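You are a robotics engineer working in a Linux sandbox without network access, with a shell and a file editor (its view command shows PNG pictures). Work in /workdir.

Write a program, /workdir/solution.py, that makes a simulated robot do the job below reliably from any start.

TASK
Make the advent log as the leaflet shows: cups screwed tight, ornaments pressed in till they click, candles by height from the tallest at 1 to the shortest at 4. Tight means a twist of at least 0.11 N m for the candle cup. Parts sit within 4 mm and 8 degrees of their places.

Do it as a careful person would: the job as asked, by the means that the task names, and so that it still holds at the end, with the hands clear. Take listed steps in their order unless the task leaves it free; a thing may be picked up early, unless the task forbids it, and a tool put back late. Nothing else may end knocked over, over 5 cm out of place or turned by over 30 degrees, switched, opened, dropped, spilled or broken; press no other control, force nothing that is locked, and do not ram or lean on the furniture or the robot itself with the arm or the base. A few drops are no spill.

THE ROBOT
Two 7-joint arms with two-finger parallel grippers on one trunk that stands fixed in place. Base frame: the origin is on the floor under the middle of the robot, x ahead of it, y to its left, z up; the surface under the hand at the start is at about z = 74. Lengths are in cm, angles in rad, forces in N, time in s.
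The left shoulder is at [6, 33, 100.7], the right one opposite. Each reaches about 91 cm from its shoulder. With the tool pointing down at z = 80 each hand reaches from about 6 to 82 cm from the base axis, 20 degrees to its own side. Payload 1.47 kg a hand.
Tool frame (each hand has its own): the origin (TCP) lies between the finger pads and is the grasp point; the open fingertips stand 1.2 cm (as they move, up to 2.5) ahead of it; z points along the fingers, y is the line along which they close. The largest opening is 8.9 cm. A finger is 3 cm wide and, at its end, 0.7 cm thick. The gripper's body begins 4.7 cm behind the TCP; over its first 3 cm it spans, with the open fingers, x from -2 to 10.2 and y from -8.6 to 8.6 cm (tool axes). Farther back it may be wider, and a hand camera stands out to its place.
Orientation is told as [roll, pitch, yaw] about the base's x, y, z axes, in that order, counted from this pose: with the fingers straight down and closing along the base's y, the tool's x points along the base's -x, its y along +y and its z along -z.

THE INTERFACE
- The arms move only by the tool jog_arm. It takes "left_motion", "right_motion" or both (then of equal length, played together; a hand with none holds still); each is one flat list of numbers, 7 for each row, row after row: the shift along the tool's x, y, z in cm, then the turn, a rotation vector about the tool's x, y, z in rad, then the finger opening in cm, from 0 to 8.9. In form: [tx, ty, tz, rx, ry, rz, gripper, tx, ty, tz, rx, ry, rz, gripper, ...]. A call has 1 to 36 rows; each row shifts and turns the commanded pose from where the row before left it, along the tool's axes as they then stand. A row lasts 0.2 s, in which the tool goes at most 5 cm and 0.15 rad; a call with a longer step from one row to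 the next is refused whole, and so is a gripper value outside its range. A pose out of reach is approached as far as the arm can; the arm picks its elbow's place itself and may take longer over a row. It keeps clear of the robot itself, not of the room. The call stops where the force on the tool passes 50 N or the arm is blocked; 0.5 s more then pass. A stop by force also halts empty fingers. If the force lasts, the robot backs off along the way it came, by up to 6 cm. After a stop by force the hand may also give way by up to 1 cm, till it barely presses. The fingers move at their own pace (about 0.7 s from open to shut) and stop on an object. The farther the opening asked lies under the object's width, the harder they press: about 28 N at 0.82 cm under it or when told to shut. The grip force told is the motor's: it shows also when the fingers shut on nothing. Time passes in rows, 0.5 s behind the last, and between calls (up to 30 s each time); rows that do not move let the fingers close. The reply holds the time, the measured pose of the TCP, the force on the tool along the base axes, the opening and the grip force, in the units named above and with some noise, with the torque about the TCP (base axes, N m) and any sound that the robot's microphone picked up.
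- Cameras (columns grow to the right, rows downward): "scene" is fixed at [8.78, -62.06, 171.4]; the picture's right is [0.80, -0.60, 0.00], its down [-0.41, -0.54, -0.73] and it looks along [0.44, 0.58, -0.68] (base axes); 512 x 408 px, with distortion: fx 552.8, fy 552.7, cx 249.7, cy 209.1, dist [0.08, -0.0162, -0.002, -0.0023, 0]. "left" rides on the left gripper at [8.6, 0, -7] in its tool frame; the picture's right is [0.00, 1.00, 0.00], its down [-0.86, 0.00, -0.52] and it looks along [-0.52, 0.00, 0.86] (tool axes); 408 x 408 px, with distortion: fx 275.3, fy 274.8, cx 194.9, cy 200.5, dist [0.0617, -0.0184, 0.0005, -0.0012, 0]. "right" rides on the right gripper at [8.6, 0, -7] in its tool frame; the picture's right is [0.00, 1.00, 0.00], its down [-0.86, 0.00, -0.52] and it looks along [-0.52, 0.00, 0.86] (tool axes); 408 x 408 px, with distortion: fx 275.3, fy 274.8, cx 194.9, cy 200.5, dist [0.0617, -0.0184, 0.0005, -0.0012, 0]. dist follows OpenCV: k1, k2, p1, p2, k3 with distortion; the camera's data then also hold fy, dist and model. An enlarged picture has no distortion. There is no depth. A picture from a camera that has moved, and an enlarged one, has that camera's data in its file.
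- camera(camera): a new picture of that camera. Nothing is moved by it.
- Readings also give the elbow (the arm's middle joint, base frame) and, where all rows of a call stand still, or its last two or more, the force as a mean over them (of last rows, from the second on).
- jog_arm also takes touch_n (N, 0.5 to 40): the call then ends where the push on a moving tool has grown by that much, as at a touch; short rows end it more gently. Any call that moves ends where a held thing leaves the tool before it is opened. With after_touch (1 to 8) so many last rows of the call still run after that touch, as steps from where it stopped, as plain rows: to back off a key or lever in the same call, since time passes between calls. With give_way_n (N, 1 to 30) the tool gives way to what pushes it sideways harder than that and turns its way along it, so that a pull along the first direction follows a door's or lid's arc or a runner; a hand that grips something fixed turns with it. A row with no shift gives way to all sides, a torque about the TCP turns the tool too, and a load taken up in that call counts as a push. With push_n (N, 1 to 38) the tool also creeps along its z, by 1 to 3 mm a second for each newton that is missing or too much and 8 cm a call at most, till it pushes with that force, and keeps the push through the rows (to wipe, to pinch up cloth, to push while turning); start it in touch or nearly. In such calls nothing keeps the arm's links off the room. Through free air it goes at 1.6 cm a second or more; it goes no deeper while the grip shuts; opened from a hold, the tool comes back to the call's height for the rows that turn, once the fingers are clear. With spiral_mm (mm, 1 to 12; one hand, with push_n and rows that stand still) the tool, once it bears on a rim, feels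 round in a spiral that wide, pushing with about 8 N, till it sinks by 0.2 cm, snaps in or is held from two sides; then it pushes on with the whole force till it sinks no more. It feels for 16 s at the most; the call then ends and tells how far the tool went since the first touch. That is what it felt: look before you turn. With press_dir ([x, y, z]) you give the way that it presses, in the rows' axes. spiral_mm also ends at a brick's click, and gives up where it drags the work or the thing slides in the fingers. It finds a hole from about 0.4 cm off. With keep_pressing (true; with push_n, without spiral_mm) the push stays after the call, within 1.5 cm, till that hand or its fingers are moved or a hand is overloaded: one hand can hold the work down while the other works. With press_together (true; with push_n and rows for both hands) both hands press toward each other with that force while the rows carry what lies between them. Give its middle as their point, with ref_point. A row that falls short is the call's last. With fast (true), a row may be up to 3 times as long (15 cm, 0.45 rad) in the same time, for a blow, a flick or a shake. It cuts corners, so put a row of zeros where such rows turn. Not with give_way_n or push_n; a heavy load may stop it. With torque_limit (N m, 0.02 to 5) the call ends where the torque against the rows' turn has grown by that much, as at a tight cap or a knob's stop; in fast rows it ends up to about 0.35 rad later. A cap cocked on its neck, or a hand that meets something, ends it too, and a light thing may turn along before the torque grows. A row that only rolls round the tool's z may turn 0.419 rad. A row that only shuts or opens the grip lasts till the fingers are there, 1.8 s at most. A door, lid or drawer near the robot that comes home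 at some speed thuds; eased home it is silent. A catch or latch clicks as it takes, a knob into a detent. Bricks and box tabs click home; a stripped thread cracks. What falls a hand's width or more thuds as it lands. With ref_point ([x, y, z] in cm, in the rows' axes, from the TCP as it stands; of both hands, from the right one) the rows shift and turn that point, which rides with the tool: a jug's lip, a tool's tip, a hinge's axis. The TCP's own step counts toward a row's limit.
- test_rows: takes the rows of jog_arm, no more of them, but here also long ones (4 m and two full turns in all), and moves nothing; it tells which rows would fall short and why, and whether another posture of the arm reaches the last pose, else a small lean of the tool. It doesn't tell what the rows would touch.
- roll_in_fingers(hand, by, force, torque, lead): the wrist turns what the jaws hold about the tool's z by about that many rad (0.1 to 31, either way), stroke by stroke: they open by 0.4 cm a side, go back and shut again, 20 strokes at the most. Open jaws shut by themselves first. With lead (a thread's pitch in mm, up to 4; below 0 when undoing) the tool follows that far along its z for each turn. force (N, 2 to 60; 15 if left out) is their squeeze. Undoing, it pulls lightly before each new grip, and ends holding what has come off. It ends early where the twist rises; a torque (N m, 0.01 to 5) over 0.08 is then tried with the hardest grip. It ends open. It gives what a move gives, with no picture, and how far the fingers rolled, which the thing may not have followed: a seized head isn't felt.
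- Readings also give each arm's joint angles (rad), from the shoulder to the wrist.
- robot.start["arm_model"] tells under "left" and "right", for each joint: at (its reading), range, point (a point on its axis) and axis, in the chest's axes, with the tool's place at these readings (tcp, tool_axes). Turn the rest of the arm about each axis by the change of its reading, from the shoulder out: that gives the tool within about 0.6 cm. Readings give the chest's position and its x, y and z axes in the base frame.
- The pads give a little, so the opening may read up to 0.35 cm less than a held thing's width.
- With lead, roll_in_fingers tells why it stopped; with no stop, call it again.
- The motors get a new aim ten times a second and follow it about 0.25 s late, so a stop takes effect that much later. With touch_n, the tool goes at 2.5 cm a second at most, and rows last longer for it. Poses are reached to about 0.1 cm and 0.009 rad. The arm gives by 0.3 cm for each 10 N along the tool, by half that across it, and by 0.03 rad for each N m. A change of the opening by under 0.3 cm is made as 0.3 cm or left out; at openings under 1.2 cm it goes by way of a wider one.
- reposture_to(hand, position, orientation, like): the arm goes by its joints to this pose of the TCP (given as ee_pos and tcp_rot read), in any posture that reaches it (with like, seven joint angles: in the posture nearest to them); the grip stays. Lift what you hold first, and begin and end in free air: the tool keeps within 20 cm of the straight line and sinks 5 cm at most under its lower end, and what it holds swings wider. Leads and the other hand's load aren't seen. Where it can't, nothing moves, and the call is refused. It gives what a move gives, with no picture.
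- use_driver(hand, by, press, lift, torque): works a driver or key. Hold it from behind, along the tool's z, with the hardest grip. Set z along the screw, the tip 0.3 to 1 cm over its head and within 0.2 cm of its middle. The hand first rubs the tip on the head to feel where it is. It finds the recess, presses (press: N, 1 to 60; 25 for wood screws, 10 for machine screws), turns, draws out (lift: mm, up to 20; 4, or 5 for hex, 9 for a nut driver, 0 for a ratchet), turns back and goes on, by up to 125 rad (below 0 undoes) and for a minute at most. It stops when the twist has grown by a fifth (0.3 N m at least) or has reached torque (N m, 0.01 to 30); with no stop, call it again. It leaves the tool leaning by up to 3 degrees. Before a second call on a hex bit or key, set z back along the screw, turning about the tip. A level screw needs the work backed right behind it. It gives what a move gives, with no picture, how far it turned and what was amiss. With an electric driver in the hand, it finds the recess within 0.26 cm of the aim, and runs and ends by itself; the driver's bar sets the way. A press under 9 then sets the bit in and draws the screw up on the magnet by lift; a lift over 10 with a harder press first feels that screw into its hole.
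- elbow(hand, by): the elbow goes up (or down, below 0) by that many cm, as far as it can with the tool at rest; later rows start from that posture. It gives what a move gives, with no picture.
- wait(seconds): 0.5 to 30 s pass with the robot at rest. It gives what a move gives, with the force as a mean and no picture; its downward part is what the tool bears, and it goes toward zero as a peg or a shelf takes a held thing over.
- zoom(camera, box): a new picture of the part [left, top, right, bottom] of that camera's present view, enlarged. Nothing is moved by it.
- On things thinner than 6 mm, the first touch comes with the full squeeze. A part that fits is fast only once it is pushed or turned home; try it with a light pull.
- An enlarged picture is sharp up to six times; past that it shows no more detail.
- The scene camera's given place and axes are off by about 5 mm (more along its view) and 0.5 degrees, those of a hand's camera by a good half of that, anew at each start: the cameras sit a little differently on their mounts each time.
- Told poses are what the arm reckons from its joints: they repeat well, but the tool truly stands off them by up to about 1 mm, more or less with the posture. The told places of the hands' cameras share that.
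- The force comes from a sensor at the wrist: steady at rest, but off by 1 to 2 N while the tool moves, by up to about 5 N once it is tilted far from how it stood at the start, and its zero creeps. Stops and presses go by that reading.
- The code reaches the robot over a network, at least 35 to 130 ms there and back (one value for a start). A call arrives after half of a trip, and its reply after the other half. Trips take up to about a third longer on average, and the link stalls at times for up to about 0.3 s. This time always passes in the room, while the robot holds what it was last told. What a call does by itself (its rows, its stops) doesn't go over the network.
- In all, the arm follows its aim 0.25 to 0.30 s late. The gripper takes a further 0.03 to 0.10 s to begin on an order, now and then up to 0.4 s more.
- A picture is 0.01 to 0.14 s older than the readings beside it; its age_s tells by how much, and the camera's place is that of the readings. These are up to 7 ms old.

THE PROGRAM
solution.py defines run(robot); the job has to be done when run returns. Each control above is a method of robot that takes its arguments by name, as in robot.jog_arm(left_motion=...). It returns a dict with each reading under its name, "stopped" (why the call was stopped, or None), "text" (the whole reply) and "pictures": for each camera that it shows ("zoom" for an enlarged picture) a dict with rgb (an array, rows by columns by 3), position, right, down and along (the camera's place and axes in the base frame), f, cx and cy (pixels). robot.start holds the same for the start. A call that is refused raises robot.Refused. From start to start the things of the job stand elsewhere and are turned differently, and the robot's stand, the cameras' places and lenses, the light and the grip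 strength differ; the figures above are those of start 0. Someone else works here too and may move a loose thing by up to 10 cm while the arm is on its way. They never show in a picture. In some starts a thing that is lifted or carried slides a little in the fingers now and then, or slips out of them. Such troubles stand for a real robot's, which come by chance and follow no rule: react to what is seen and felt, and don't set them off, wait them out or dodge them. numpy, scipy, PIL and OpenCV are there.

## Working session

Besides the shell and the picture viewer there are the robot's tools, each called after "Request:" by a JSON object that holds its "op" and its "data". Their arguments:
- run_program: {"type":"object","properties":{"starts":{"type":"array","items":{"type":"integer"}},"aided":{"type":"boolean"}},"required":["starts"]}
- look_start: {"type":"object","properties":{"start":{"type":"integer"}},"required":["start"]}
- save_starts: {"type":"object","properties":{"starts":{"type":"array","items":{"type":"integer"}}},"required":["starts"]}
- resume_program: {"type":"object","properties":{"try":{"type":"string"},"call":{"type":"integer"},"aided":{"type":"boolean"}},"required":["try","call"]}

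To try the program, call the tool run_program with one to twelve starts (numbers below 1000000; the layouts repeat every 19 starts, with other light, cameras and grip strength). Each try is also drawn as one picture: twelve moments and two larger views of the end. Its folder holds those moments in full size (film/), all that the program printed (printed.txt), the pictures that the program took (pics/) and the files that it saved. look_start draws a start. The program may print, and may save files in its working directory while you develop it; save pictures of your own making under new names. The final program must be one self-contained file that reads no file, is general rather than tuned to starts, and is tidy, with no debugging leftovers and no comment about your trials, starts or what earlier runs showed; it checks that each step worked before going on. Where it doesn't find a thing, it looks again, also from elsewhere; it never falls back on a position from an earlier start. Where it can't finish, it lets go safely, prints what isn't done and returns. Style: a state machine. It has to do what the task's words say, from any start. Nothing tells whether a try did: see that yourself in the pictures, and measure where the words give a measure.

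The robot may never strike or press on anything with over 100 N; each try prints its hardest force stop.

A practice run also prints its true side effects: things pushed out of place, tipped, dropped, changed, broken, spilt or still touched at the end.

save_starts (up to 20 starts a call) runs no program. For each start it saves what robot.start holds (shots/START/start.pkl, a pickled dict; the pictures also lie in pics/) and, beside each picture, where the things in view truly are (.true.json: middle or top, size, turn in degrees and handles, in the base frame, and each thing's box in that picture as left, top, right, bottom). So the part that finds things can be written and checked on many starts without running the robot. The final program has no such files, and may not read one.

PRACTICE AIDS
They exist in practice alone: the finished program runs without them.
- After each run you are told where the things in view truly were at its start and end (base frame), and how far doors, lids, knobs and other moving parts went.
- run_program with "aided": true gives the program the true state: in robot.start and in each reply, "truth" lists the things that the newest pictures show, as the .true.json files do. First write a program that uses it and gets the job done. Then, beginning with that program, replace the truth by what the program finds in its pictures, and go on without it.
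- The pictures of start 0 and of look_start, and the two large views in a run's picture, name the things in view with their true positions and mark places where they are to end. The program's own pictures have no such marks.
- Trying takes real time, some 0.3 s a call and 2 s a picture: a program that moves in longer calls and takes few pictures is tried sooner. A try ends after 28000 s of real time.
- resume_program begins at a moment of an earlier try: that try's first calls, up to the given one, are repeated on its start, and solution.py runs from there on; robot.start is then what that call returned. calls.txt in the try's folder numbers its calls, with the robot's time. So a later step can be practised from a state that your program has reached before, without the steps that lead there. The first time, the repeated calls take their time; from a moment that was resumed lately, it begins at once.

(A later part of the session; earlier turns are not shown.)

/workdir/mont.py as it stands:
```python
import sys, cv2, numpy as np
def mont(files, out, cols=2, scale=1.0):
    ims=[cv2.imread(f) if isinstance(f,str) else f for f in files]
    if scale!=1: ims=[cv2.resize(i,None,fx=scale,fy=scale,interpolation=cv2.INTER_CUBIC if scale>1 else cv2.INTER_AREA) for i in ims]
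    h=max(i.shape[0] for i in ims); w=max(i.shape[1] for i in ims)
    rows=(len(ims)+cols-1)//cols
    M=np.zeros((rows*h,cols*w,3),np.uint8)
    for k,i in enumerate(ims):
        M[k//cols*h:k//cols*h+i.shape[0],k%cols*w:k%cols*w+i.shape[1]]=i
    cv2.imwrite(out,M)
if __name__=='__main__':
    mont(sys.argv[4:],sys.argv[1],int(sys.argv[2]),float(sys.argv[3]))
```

```bash
cd /workdir; grep -v "^      #" runs/011_start16/dbg.txt | grep -v "^[A-Z]* t=" | cut -c1-200 | awk '!/^    [a-z]/ || /cup|cone/'; grep -B14 -A14 '!!' runs/011_start16/dbg.txt | grep -v "^    [a-z]" | cut -c1-250 | head -90
```

```text
  log n 65 moved [-0.02  0.17  0.  ] -0.01
  log [59.68 -6.93 78.5 ] -0.0 boards 2 leaflet [77.2  -6.95 74.  ] parts 13 [(array([ 0.05, -0.01,  0.01]), array([0.07, 0.06, 0.15])), (array([-0.07, -0.08, -0.1 ]), array([-0.33,  0.17, -0.06]))]
    cup [ 69.   -20.1   75.94] 44
    cup [53.39 10.6  75.41] 87
    cup [ 66.77 -34.67  77.  ] 0
    cone [ 60.7  -36.85  77.5 ] 0
    cone [ 47.21 -29.5   75.36] 107
    cup [56.84 24.9  77.  ] 0
  examine d1 cup c [ 69.02 -20.04  75.92] err [-0.08  0.06  0.02] tilt 41.7 true 43 [14.06 15.08]
  examine d2 cup c [53.43 10.57 75.38] err [-0.07 -0.03 -0.02] tilt 87.4 true 86 [15.79 18.08]
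  PLAN cup [ 69. -20.  76.] 42 right -> SLOT [ 55.  -11.6  78.8] lean 7 w 2.9 hold [0.16 0.   3.99] cost 1.0 = 0.5 0.4 0.0
  confirm d3 cup moved [ 0.   -0.12  0.03] c [ 69.03 -20.12  75.91] err [-0.07 -0.02  0.01] tilt 44.0 true 43 [7.63 9.01]
  log n 14 moved [-0.01 -0.05  0.  ] 0.06
  inhand d4 cup foot moved [ 0.06 -0.04 -0.01] axis [-0.04  1.66] yaw -2.6 c [ 55.   -11.67  82.54] err [-0.1   0.03 -0.06] tilt 1.7 true 2 [14.08 16.54]
  confirm d5 cup moved [-0.08  0.01 -0.  ] c [ 54.93 -11.65  80.2 ] err [-0.07  0.05 -0.  ] tilt 0.0 true 0 [8.91 9.18]
  confirm d6 cup moved [-0.06 -0.   -0.  ] c [ 54.87 -11.65  80.2 ] err [-0.13  0.05 -0.  ] tilt 0.0 true 0 [8.36 8.9 ]
  PLAN cup [ 67. -35.  77.] 0 right -> SLOT [55.  -2.3 78.8] lean 0 w 2.9 hold [0.  0.  3.3] cost 0.2 = 0.2 0.0 0.0
  confirm d7 cup moved [ 0.04 -0.08  0.  ] c [ 66.82 -34.75  77.  ] err [-0.08  0.05  0.  ] tilt 0.0 true 0 [8.87 8.99]
  log n 9 moved [-0.14 -0.02  0.  ] -1.09
  inhand d8 cup foot moved [ 0.08 -0.01 -0.04] axis [0.29 0.47] yaw -3.5 c [55.06 -2.21 82.6 ] err [-0.04 -0.01  0.  ] tilt 0.6 true 0 [12.8  15.84]
  confirm d9 cup moved [-0.05  0.02 -0.  ] c [54.82 -2.21 80.2 ] err [-0.08 -0.01 -0.  ] tilt 0.0 true 0 [8.67 8.88]
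  confirm d10 cup moved [-0.08 -0.   -0.  ] c [54.75 -2.21 80.2 ] err [-0.15 -0.01 -0.  ] tilt 0.0 true 0 [8.53 8.98]
  PLAN cup [57. 25. 77.] 0 left -> SLOT [64.3 -2.4 78.8] lean 0 w 2.9 hold [0.  0.  3.3] cost 0.2 = 0.2 0.0 0.0
  confirm d11 cup moved [0.   0.07 0.  ] c [56.84 24.97 77.  ] err [-0.06  0.07  0.  ] tilt 0.0 true 0 [9.01 9.06]
  !! carry Trouble('the left arm was stopped on its way')
  log n 61 moved [-0.05  0.02  0.  ] 0.98
  confirm d12 cup moved [0.02 0.03 0.  ] c [ 54.66 -11.54  79.9 ] err [-0.14  0.06  0.  ] tilt 0.0 true 0 [29.43 36.78]
  confirm d13 cup moved [ 0.02 -0.04  0.  ] c [54.67 -2.21 79.9 ] err [-0.13 -0.01  0.  ] tilt 0.0 true 0 [35.45 36.96]
  log [59.35 -6.88 78.5 ] -0.1 boards 2 leaflet [77.2 -6.5 74. ] parts 13 [(array([ 0.05, -0.01,  0.01]), array([0.07, 0.06, 0.15])), (array([-0.07, -0.08, -0.1 ]), array([-0.33,  0.17, -0.06]))]
    cup [ 54.64 -11.57  79.9 ] 0
    cup [54.65 -2.17 79.9 ] 0
    cup [53.36 10.68 75.35] 90
    cone [ 60.67 -36.88  77.5 ] 0
    cone [ 47.23 -29.52  75.35] 107
    cup [55.88 25.41 77.  ] 0
  examine d14 cup c [53.44 10.55 75.4 ] err [-0.06 -0.05 -0.  ] tilt 87.8 true 86 [15.45 17.53]
  PLAN cup [56. 25. 77.] 0 left -> SLOT [64.1 -2.2 78.8] lean 0 w 2.9 hold [0.  0.  3.3] cost 0.2 = 0.2 0.0 0.0
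  confirm d15 cup moved [ 0.08 -0.08  0.  ] c [55.96 25.33 77.  ] err [ 0.06 -0.07  0.  ] tilt 0.0 true 0 [8.78 8.87]
  log n 8 moved [0.08 0.1  0.  ] 0.07
  inhand d16 cup foot moved [-0.15 -0.2   0.13] axis [3.45 2.21] yaw -0.5 c [63.97 -2.47 82.71] err [-0.03 -0.27  0.11] tilt 4.1 true 1 [14.32 16.73]
  confirm d17 cup moved [ 0.08  0.12 -0.  ] c [64.13 -2.22 80.2 ] err [ 0.03 -0.12 -0.  ] tilt 0.0 true 0 [8.56 8.96]
  confirm d18 cup moved [-0.13  0.11 -0.  ] c [64.   -2.11 80.2 ] err [-0.1  -0.01 -0.  ] tilt 0.0 true 0 [8.54 9.02]
  PLAN cup [53. 11. 75.] 88 left -> lie [40.  25.4 75.3] lean 75 w 2.9 hold [1.83 0.   3.19] cost 2.6 = 2.3 0.1 0.1
  confirm d19 cup moved [-0.03  0.01 -0.04] c [53.4  10.56 75.39] err [-0.1  -0.04 -0.01] tilt 86.5 true 86 [6.57 7.82]
  examine d20 cup c [40.06 23.99 75.34] err [-0.04  0.09 -0.06] tilt 85.1 true 86 [12.26 16.11]
  PLAN cup [40. 24. 75.] 85 left -> SLOT [ 64.1 -11.5  78.8] lean 22 w 2.9 hold [1.36 0.   4.2 ] cost 4.4 = 1.9 2.3 0.2
  confirm d21 cup moved [0.02 0.02 0.09] c [40.01 24.01 75.33] err [-0.09  0.11 -0.07] tilt 89.3 true 86 [8.03 8.86]
  !! grasp Trouble('the cup did not come free')
  log n 70 moved [-0.01  0.04  0.  ] 0.54
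  confirm d22 cup moved [-0.04 -0.02  0.  ] c [63.91 -2.03 79.9 ] err [-0.19  0.07  0.  ] tilt 0.0 true 0 [27.23 34.95]
  confirm d23 cup moved [0.01 0.02 0.  ] c [ 54.65 -11.48  79.9 ] err [-0.15  0.12  0.  ] tilt 0.0 true 0 [29.18 36.82]
  confirm d24 cup moved [-0.   -0.04  0.  ] c [54.54 -2.15 79.9 ] err [-0.16  0.05  0.  ] tilt 0.0 true 0 [35.38 36.92]
  log [59.29 -6.76 78.5 ] 0.5 boards 2 leaflet [77.2  -6.95 74.  ] parts 13 [(array([ 0.05, -0.01,  0.01]), array([0.07, 0.06, 0.15])), (array([-0.07, -0.08, -0.1 ]), array([-0.33,  0.17, -0.06]))]
    cup [63.95 -2.01 79.9 ] 0
    cup [ 54.64 -11.5   79.9 ] 0
    cup [54.55 -2.1  79.9 ] 0
    cone [ 60.72 -36.91  77.5 ] 0
    cone [ 47.19 -29.53  75.37] 108
    cup [39.93 25.92 75.4 ] 0
  PLAN cup [40. 26. 75.] 0 left -> SLOT [ 64.  -11.4  78.8] lean 14 w 2.9 hold [0.31 0.   3.96] cost 0.9 = 0.6 0.1 0.1
  confirm d25 cup moved [ 0.12 -0.13  0.  ] c [40.06 25.8  75.4 ] err [ 0.06 -0.1   0.  ] tilt 0.0 true 0 [7.72 8.83]
  log n 9 moved [ 0.08 -0.07  0.  ] -0.19
  inhand d26 cup foot moved [ 0.11 -0.06 -0.02] axis [-8.72  2.35] yaw -44.7 c [ 63.99 -11.38  82.77] err [-0.21 -0.08 -0.03] tilt 9.1 true 2 [ 9.19 11.74]
  confirm d27 cup moved [-0.02 -0.01 -0.  ] c [ 64.03 -11.55  80.2 ] err [-0.17 -0.05 -0.  ] tilt 0.0 true 0 [8.38 9.08]
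  confirm d28 cup moved [-0.    0.09 -0.  ] c [ 64.03 -11.46  80.2 ] err [-0.17  0.04 -0.  ] tilt 0.0 true 0 [8.74 9.  ]
  examine d29 cone c [ 47.42 -29.62  75.5 ] err [-0.08  0.08 -0.  ] tilt 110.0 true 106 [14.83 16.19]
  PLAN cone [ 47. -29.  75.] 110 left -> SLOT [51.6 -6.9 77.9] lean 45 w 2.88 hold [1.63 0.   3.7 ] cost 7.3 = 2.1 3.3 1.7
  confirm d30 cone moved [0.02 0.01 0.02] c [ 47.44 -29.62  75.5 ] err [-0.06  0.08  0.  ] tilt 110.5 true 106 [7.16 9.23]
  !! carry Trouble('no free way for the left arm')
  !! survey Trouble('no free way for the left arm')
  PLAN cup [57. 25. 77.] 0 left -> SLOT [64.3 -2.4 78.8] lean 0 w 2.9 hold [0.  0.  3.3] cost 0.2 = 0.2 0.0 0.0
APPROACH t=354 cpu=17
      #257 357 jog l  [54.69, -2.2, 89.5] [   0.    0. -155.] F [0.3, 0.1, -0.2] Tz 0.02 w 4.45  
      #258 358 rep l  [56.79, 25.09, 85.93] [   0.   -0. -123.] F [0.7, 0.4, -0.3] Tz 0.02 w 4.45  
  confirm d11 cup moved [0.   0.07 0.  ] c [56.84 24.97 77.  ] err [-0.06  0.07  0.  ] tilt 0.0 true 0 [9.01 9.06]
GRASP t=358 cpu=17
      #260 359 jog l  [56.85, 24.8, 83.7] [  -0.   -0. -123.] F [0.2, -0.1, 0.0] Tz 0.02 w 4.45  
      #261 360 jog l  [56.81, 24.97, 83.85] [  -0.    0. -123.] F [-0.2, 0.2, -0.1] Tz 0.01 w 4.45  
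      #262 362 jog l {'touch_n': 6} [56.89, 24.98, 78.82] [  -0.   -0. -124.] F [0.4, -0.2, -0.2] Tz 0.01 w 4.45  
      #263 364 jog l  [56.88, 24.98, 78.84] [  -0.   -0. -124.] F [0.2, -0.2, 0.2] Tz 0.02 w 2.83  
      #264 365 jog l {'touch_n': 12} [56.92, 24.97, 81.28] [  -0.   -0. -124.] F [0.3, -0.2, -0.7] Tz 0.02 w 2.83  
CARRY t=365 cpu=17
      #265 366 rep l  [56.83, 25.02, 91.21] [  -0.   -0. -124.] F [0.3, -0.3, 0.3] Tz 0.02 w 2.83  
      #266 367 rep l  [56.9, 25.0, 91.3] [  -0.   -0. -124.] F [0.3, 0.0, 0.0] Tz 0.03 w 0.0 stopped (left hand): the held thing left the tool; the commanded pose is now the measured one ['heard: thud']
  !! carry Trouble('the left arm was stopped on its way')
RECOVER t=367 cpu=17
      #267 369 jog l  [56.91, 25.0, 91.31] [  -0.   -0. -124.] F [0.2, 0.0, -0.1] Tz 0.02 w 0.81  
      #268 371 jog l  [56.9, 25.0, 98.34] [  -0.   -0. -124.] F [0.3, -0.2, 0.1] Tz 0.02 w 0.81  
SURVEY t=371 cpu=17
      #269 372 jog l  [56.91, 25.0, 98.36] [  -0.   -0. -124.] F [0.4, -0.1, -0.1] Tz 0.03 w 8.88  
      #270 375 rep l  [40.02, 27.76, 103.62] [  0.   3. -30.] F [0.5, -0.2, -0.1] Tz 0.02 w 8.88  
      #276 378 rep l  [52.78, 27.99, 103.05] [   0.   11. -115.] F [0.5, 0.1, -0.5] Tz 0.03 w 8.88  
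      #282 380 rep l  [54.24, 21.27, 99.47] [ -0.  13. 170.] F [0.5, 0.1, -0.1] Tz 0.02 w 8.88  
      #288 384 rep l  [35.43, 22.56, 105.34] [  0. -24. -45.] F [0.5, 0.1, 0.2] Tz 0.0 w 8.88  
      #289 385 jog r  [35.43, -22.58, 105.45] [ -0. -24.  45.] F [-0.4, -0.4, -0.2] Tz -0.02 w 8.88  
      #290 387 rep r  [40.11, -27.76, 103.7] [ 0.  3. 30.] F [-0.7, -0.7, -0.3] Tz -0.02 w 8.88  
      #296 390 rep r  [52.86, -27.97, 103.1] [  0.  11. 115.] F [-0.3, -0.2, -0.3] Tz -0.01 w 8.88  
      #302 392 rep r  [54.28, -21.21, 99.5] [   0.   13. -170.] F [0.1, -0.2, -0.8] Tz -0.01 w 8.88  
      #308 397 rep r  [53.84, -14.82, 100.95] [-0. -9. 55.] F [-0.3, -0.2, -0.3] Tz -0.01 w 8.88  
--
      #399 545 jog l  [39.88, 20.93, 84.11] [  0.  11. -90.] F [0.3, 0.1, -0.5] Tz 0.04 w 4.4  
CHOOSE t=545 cpu=27
      #401 549 rep l  [41.86, 17.1, 82.74] [ -0. -34. 105.] F [-0.1, -0.3, -0.3] Tz 0.03 w 4.4  
  examine d20 cup c [40.06 23.99 75.34] err [-0.04  0.09 -0.06] tilt 85.1 true 86 [12.26 16.11]
  PLAN cup [40. 24. 75.] 85 left -> SLOT [ 64.1 -11.5  78.8] lean 22 w 2.9 hold [1.36 0.   4.2 ] cost 4.4 = 1.9 2.3 0.2
APPROACH t=549 cpu=27
      #403 550 jog l  [41.85, 17.11, 82.74] [ -0. -34. 105.] F [0.0, -0.2, -0.3] Tz 0.03 w 4.4  
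      #404 554 rep l  [40.1, 15.1, 80.12] [ -0.  63. -90.] F [-0.3, -0.2, -0.4] Tz 0.0 w 4.4  
  confirm d21 cup moved [0.02 0.02 0.09] c [40.01 24.01 75.33] err [-0.09  0.11 -0.07] tilt 89.3 true 86 [8.03 8.86]
GRASP t=554 cpu=28
      #406 556 jog l  [40.08, 16.95, 79.15] [ -0.  63. -90.] F [0.1, -0.6, -0.2] Tz 0.05 w 4.4  
      #407 558 jog l {'touch_n': 6} [40.08, 21.3, 76.94] [ -0.  63. -90.] F [0.3, -1.0, -0.4] Tz 0.06 w 4.4  
      #408 559 jog l  [40.07, 21.29, 76.94] [ -0.  63. -89.] F [0.2, -0.8, -0.3] Tz 0.09 w 2.91  
      #409 561 jog l {'touch_n': 12} [40.05, 21.34, 79.33] [ -0.  63. -89.] F [0.3, -0.6, -0.6] Tz 0.08 w 0.0 stopped in row 5 (left hand): the held thing left the tool; the commanded pose is now the measured one 
  !! grasp Trouble('the cup did not come free')
RECOVER t=561 cpu=28
      #410 562 jog l  [40.05, 21.35, 79.32] [ -0.  63. -89.] F [0.3, -0.6, -0.6] Tz 0.07 w 0.81  
      #411 564 jog l  [40.14, 15.04, 82.49] [ -0.  63. -89.] F [0.3, -0.5, -0.4] Tz 0.07 w 0.81  
SURVEY t=564 cpu=28
      #412 566 jog l  [40.14, 15.04, 82.48] [ -0.  63. -89.] F [0.2, -0.6, -0.3] Tz 0.06 w 8.88  
      #413 568 rep l  [56.03, 15.77, 103.6] [ -0.   3. -30.] F [0.3, 0.0, -0.3] Tz 0.03 w 8.88  
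      #419 571 rep l  [68.77, 15.92, 103.08] [   0.   11. -115.] F [0.1, 0.0, -0.1] Tz 0.04 w 8.88  
      #425 574 rep l  [70.33, 9.24, 99.39] [ -0.  14. 170.] F [0.2, 0.0, -0.3] Tz 0.03 w 8.88  
      #431 578 rep l  [35.42, 22.61, 105.37] [  0. -24. -45.] F [0.4, 0.1, 0.1] Tz 0.02 w 8.88  
      #432 579 jog r  [35.45, -22.54, 105.45] [ -0. -24.  45.] F [-0.4, -0.3, -0.5] Tz -0.02 w 8.88  
      #433 581 rep r  [56.08, -15.75, 103.65] [ 0.  3. 30.] F [-0.4, -0.4, -0.4] Tz -0.03 w 8.88  
      #439 584 rep r  [68.82, -16.0, 103.08] [  0.  11. 115.] F [0.1, -0.2, -0.5] Tz -0.02 w 8.88  
      #445 587 rep r  [70.31, -9.21, 99.54] [   0.   13. -170.] F [-0.1, -0.5, -0.5] Tz -0.01 w 8.88  
      #451 591 rep r  [53.75, -14.79, 100.88] [-0. -9. 55.] F [0.1, -0.4, -0.7] Tz -0.01 w 8.88  
--
  examine d29 cone c [ 47.42 -29.62  75.5 ] err [-0.08  0.08 -0.  ] tilt 110.0 true 106 [14.83 16.19]
  PLAN cone [ 47. -29.  75.] 110 left -> SLOT [51.6 -6.9 77.9] lean 45 w 2.88 hold [1.63 0.   3.7 ] cost 7.3 = 2.1 3.3 1.7
APPROACH t=731 cpu=35
      #537 735 rep r  [35.4, -22.55, 105.4] [  0. -24.  45.] F [0.0, -0.7, -0.8] Tz 0.0 w 4.0  
      #538 736 jog l  [35.45, 22.54, 105.4] [  0. -24. -45.] F [0.8, 0.0, -0.4] Tz -0.01 w 4.4  
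      #539 739 rep l  [40.91, -25.43, 79.66] [ -1.  65. 146.] F [1.0, -0.1, 0.2] Tz -0.04 w 4.4  
  confirm d30 cone moved [0.02 0.01 0.02] c [ 47.44 -29.62  75.5 ] err [-0.06  0.08  0.  ] tilt 110.5 true 106 [7.16 9.23]
GRASP t=739 cpu=35
      #541 740 jog l  [42.54, -26.36, 78.78] [  1.  65. 148.] F [0.7, -0.2, 0.4] Tz -0.01 w 4.37  
      #542 741 jog l  [42.39, -26.37, 78.77] [ -1.  65. 146.] F [0.8, 0.2, 0.2] Tz -0.06 w 4.4  
      #543 744 jog l {'touch_n': 6} [46.27, -28.83, 76.64] [ -0.  65. 147.] F [0.7, 0.0, 0.2] Tz -0.03 w 4.4  
      #544 745 jog l  [46.26, -28.82, 76.63] [ -0.  65. 147.] F [0.8, -0.1, 0.4] Tz -0.01 w 2.88  
      #545 746 jog l {'touch_n': 12} [46.22, -28.77, 79.05] [ -0.  65. 147.] F [0.7, -0.1, 0.2] Tz -0.02 w 2.88  
CARRY t=746 cpu=35
  !! carry Trouble('no free way for the left arm')
RECOVER t=746 cpu=36
      #546 748 jog l  [46.2, -28.85, 81.44] [ -0.  65. 147.] F [0.7, 0.0, 0.0] Tz -0.02 w 2.88  
      #547 749 rep l  [46.18, -28.91, 79.18] [ -0.  65. 147.] F [0.7, -0.1, 0.1] Tz -0.02 w 2.88  
      #548 752 jog l {'touch_n': 4} [46.24, -28.71, 76.64] [ -1.  65. 146.] F [0.9, 0.3, 1.4] Tz -0.03 w 2.88  
      #549 753 jog l  [46.24, -28.68, 76.55] [ -0.  65. 147.] F [0.7, -0.1, 0.2] Tz -0.02 w 3.72  
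      #550 756 jog l  [40.84, -25.18, 79.54] [ -0.  65. 147.] F [0.3, -0.5, 0.3] Tz 0.05 w 3.72  
SURVEY t=756 cpu=36
      #551 757 jog l  [40.91, -25.24, 79.58] [ -0.  65. 147.] F [0.6, 0.1, 0.1] Tz -0.02 w 8.88  
  !! survey Trouble('no free way for the left arm')
RECOVER t=757 cpu=36
```

```bash
cd /workdir; python3 - <<'E'
from mont import mont
import cv2,glob
f=[glob.glob('runs/011_start16/d%03d*'%k)[0] for k in (4,16,26,29,20)]+[glob.glob('runs/011_start4/d%03d*'%k)[0] for k in (18,8,12)]
mont([cv2.imread(x) for x in f],'v/m.png',2,1)
E
ls runs/011_start16/pics | head -5; ls runs/011_start16/pics | wc -l; grep -B6 -A3 '!!' runs/011_start4/dbg.txt | grep -v "^    [a-z]" | cut -c1-250 | tail -12
```

```text
000_left.json
000_left.png
000_right.json
000_right.png
000_scene.json
294
      #377 523 rep r  [35.46, -22.53, 105.42] [ -0. -24.  45.] F [0.6, 1.7, -0.2] Tz -0.06 w 8.89  
--
      #440 587 jog r  [40.04, -8.67, 77.89] [ 0. 17. 90.] F [0.4, 0.1, -0.3] Tz -0.03 w 2.91  
      #441 589 jog r {'touch_n': 4} [39.97, -8.77, 77.15] [ 0. 17. 90.] F [0.7, 0.1, 0.8] Tz -0.03 w 2.91 stopped in row 7 (right hand): the force on the tool changed by as much as was asked; the commanded pose now lies on the row's line, as far alon
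RELEASE t=589 cpu=40
      #442 590 jog r  [39.97, -8.78, 77.15] [ 0. 17. 90.] F [0.4, 0.2, 0.6] Tz -0.02 w 4.39  
      #443 592 jog r  [39.95, -6.7, 83.87] [ 0. 17. 90.] F [0.3, 0.1, 0.4] Tz -0.03 w 4.39  
CHOOSE t=592 cpu=40
  !! choose Trouble('no free way for the left arm')
RECOVER t=592 cpu=41
      #445 594 jog r  [39.96, -6.73, 83.83] [ 0. 17. 90.] F [0.2, 0.1, 0.2] Tz -0.03 w 5.2  
      #446 596 jog r  [39.9, -4.61, 90.6] [ 0. 17. 90.] F [0.4, -0.1, 0.3] Tz -0.02 w 5.2  
```

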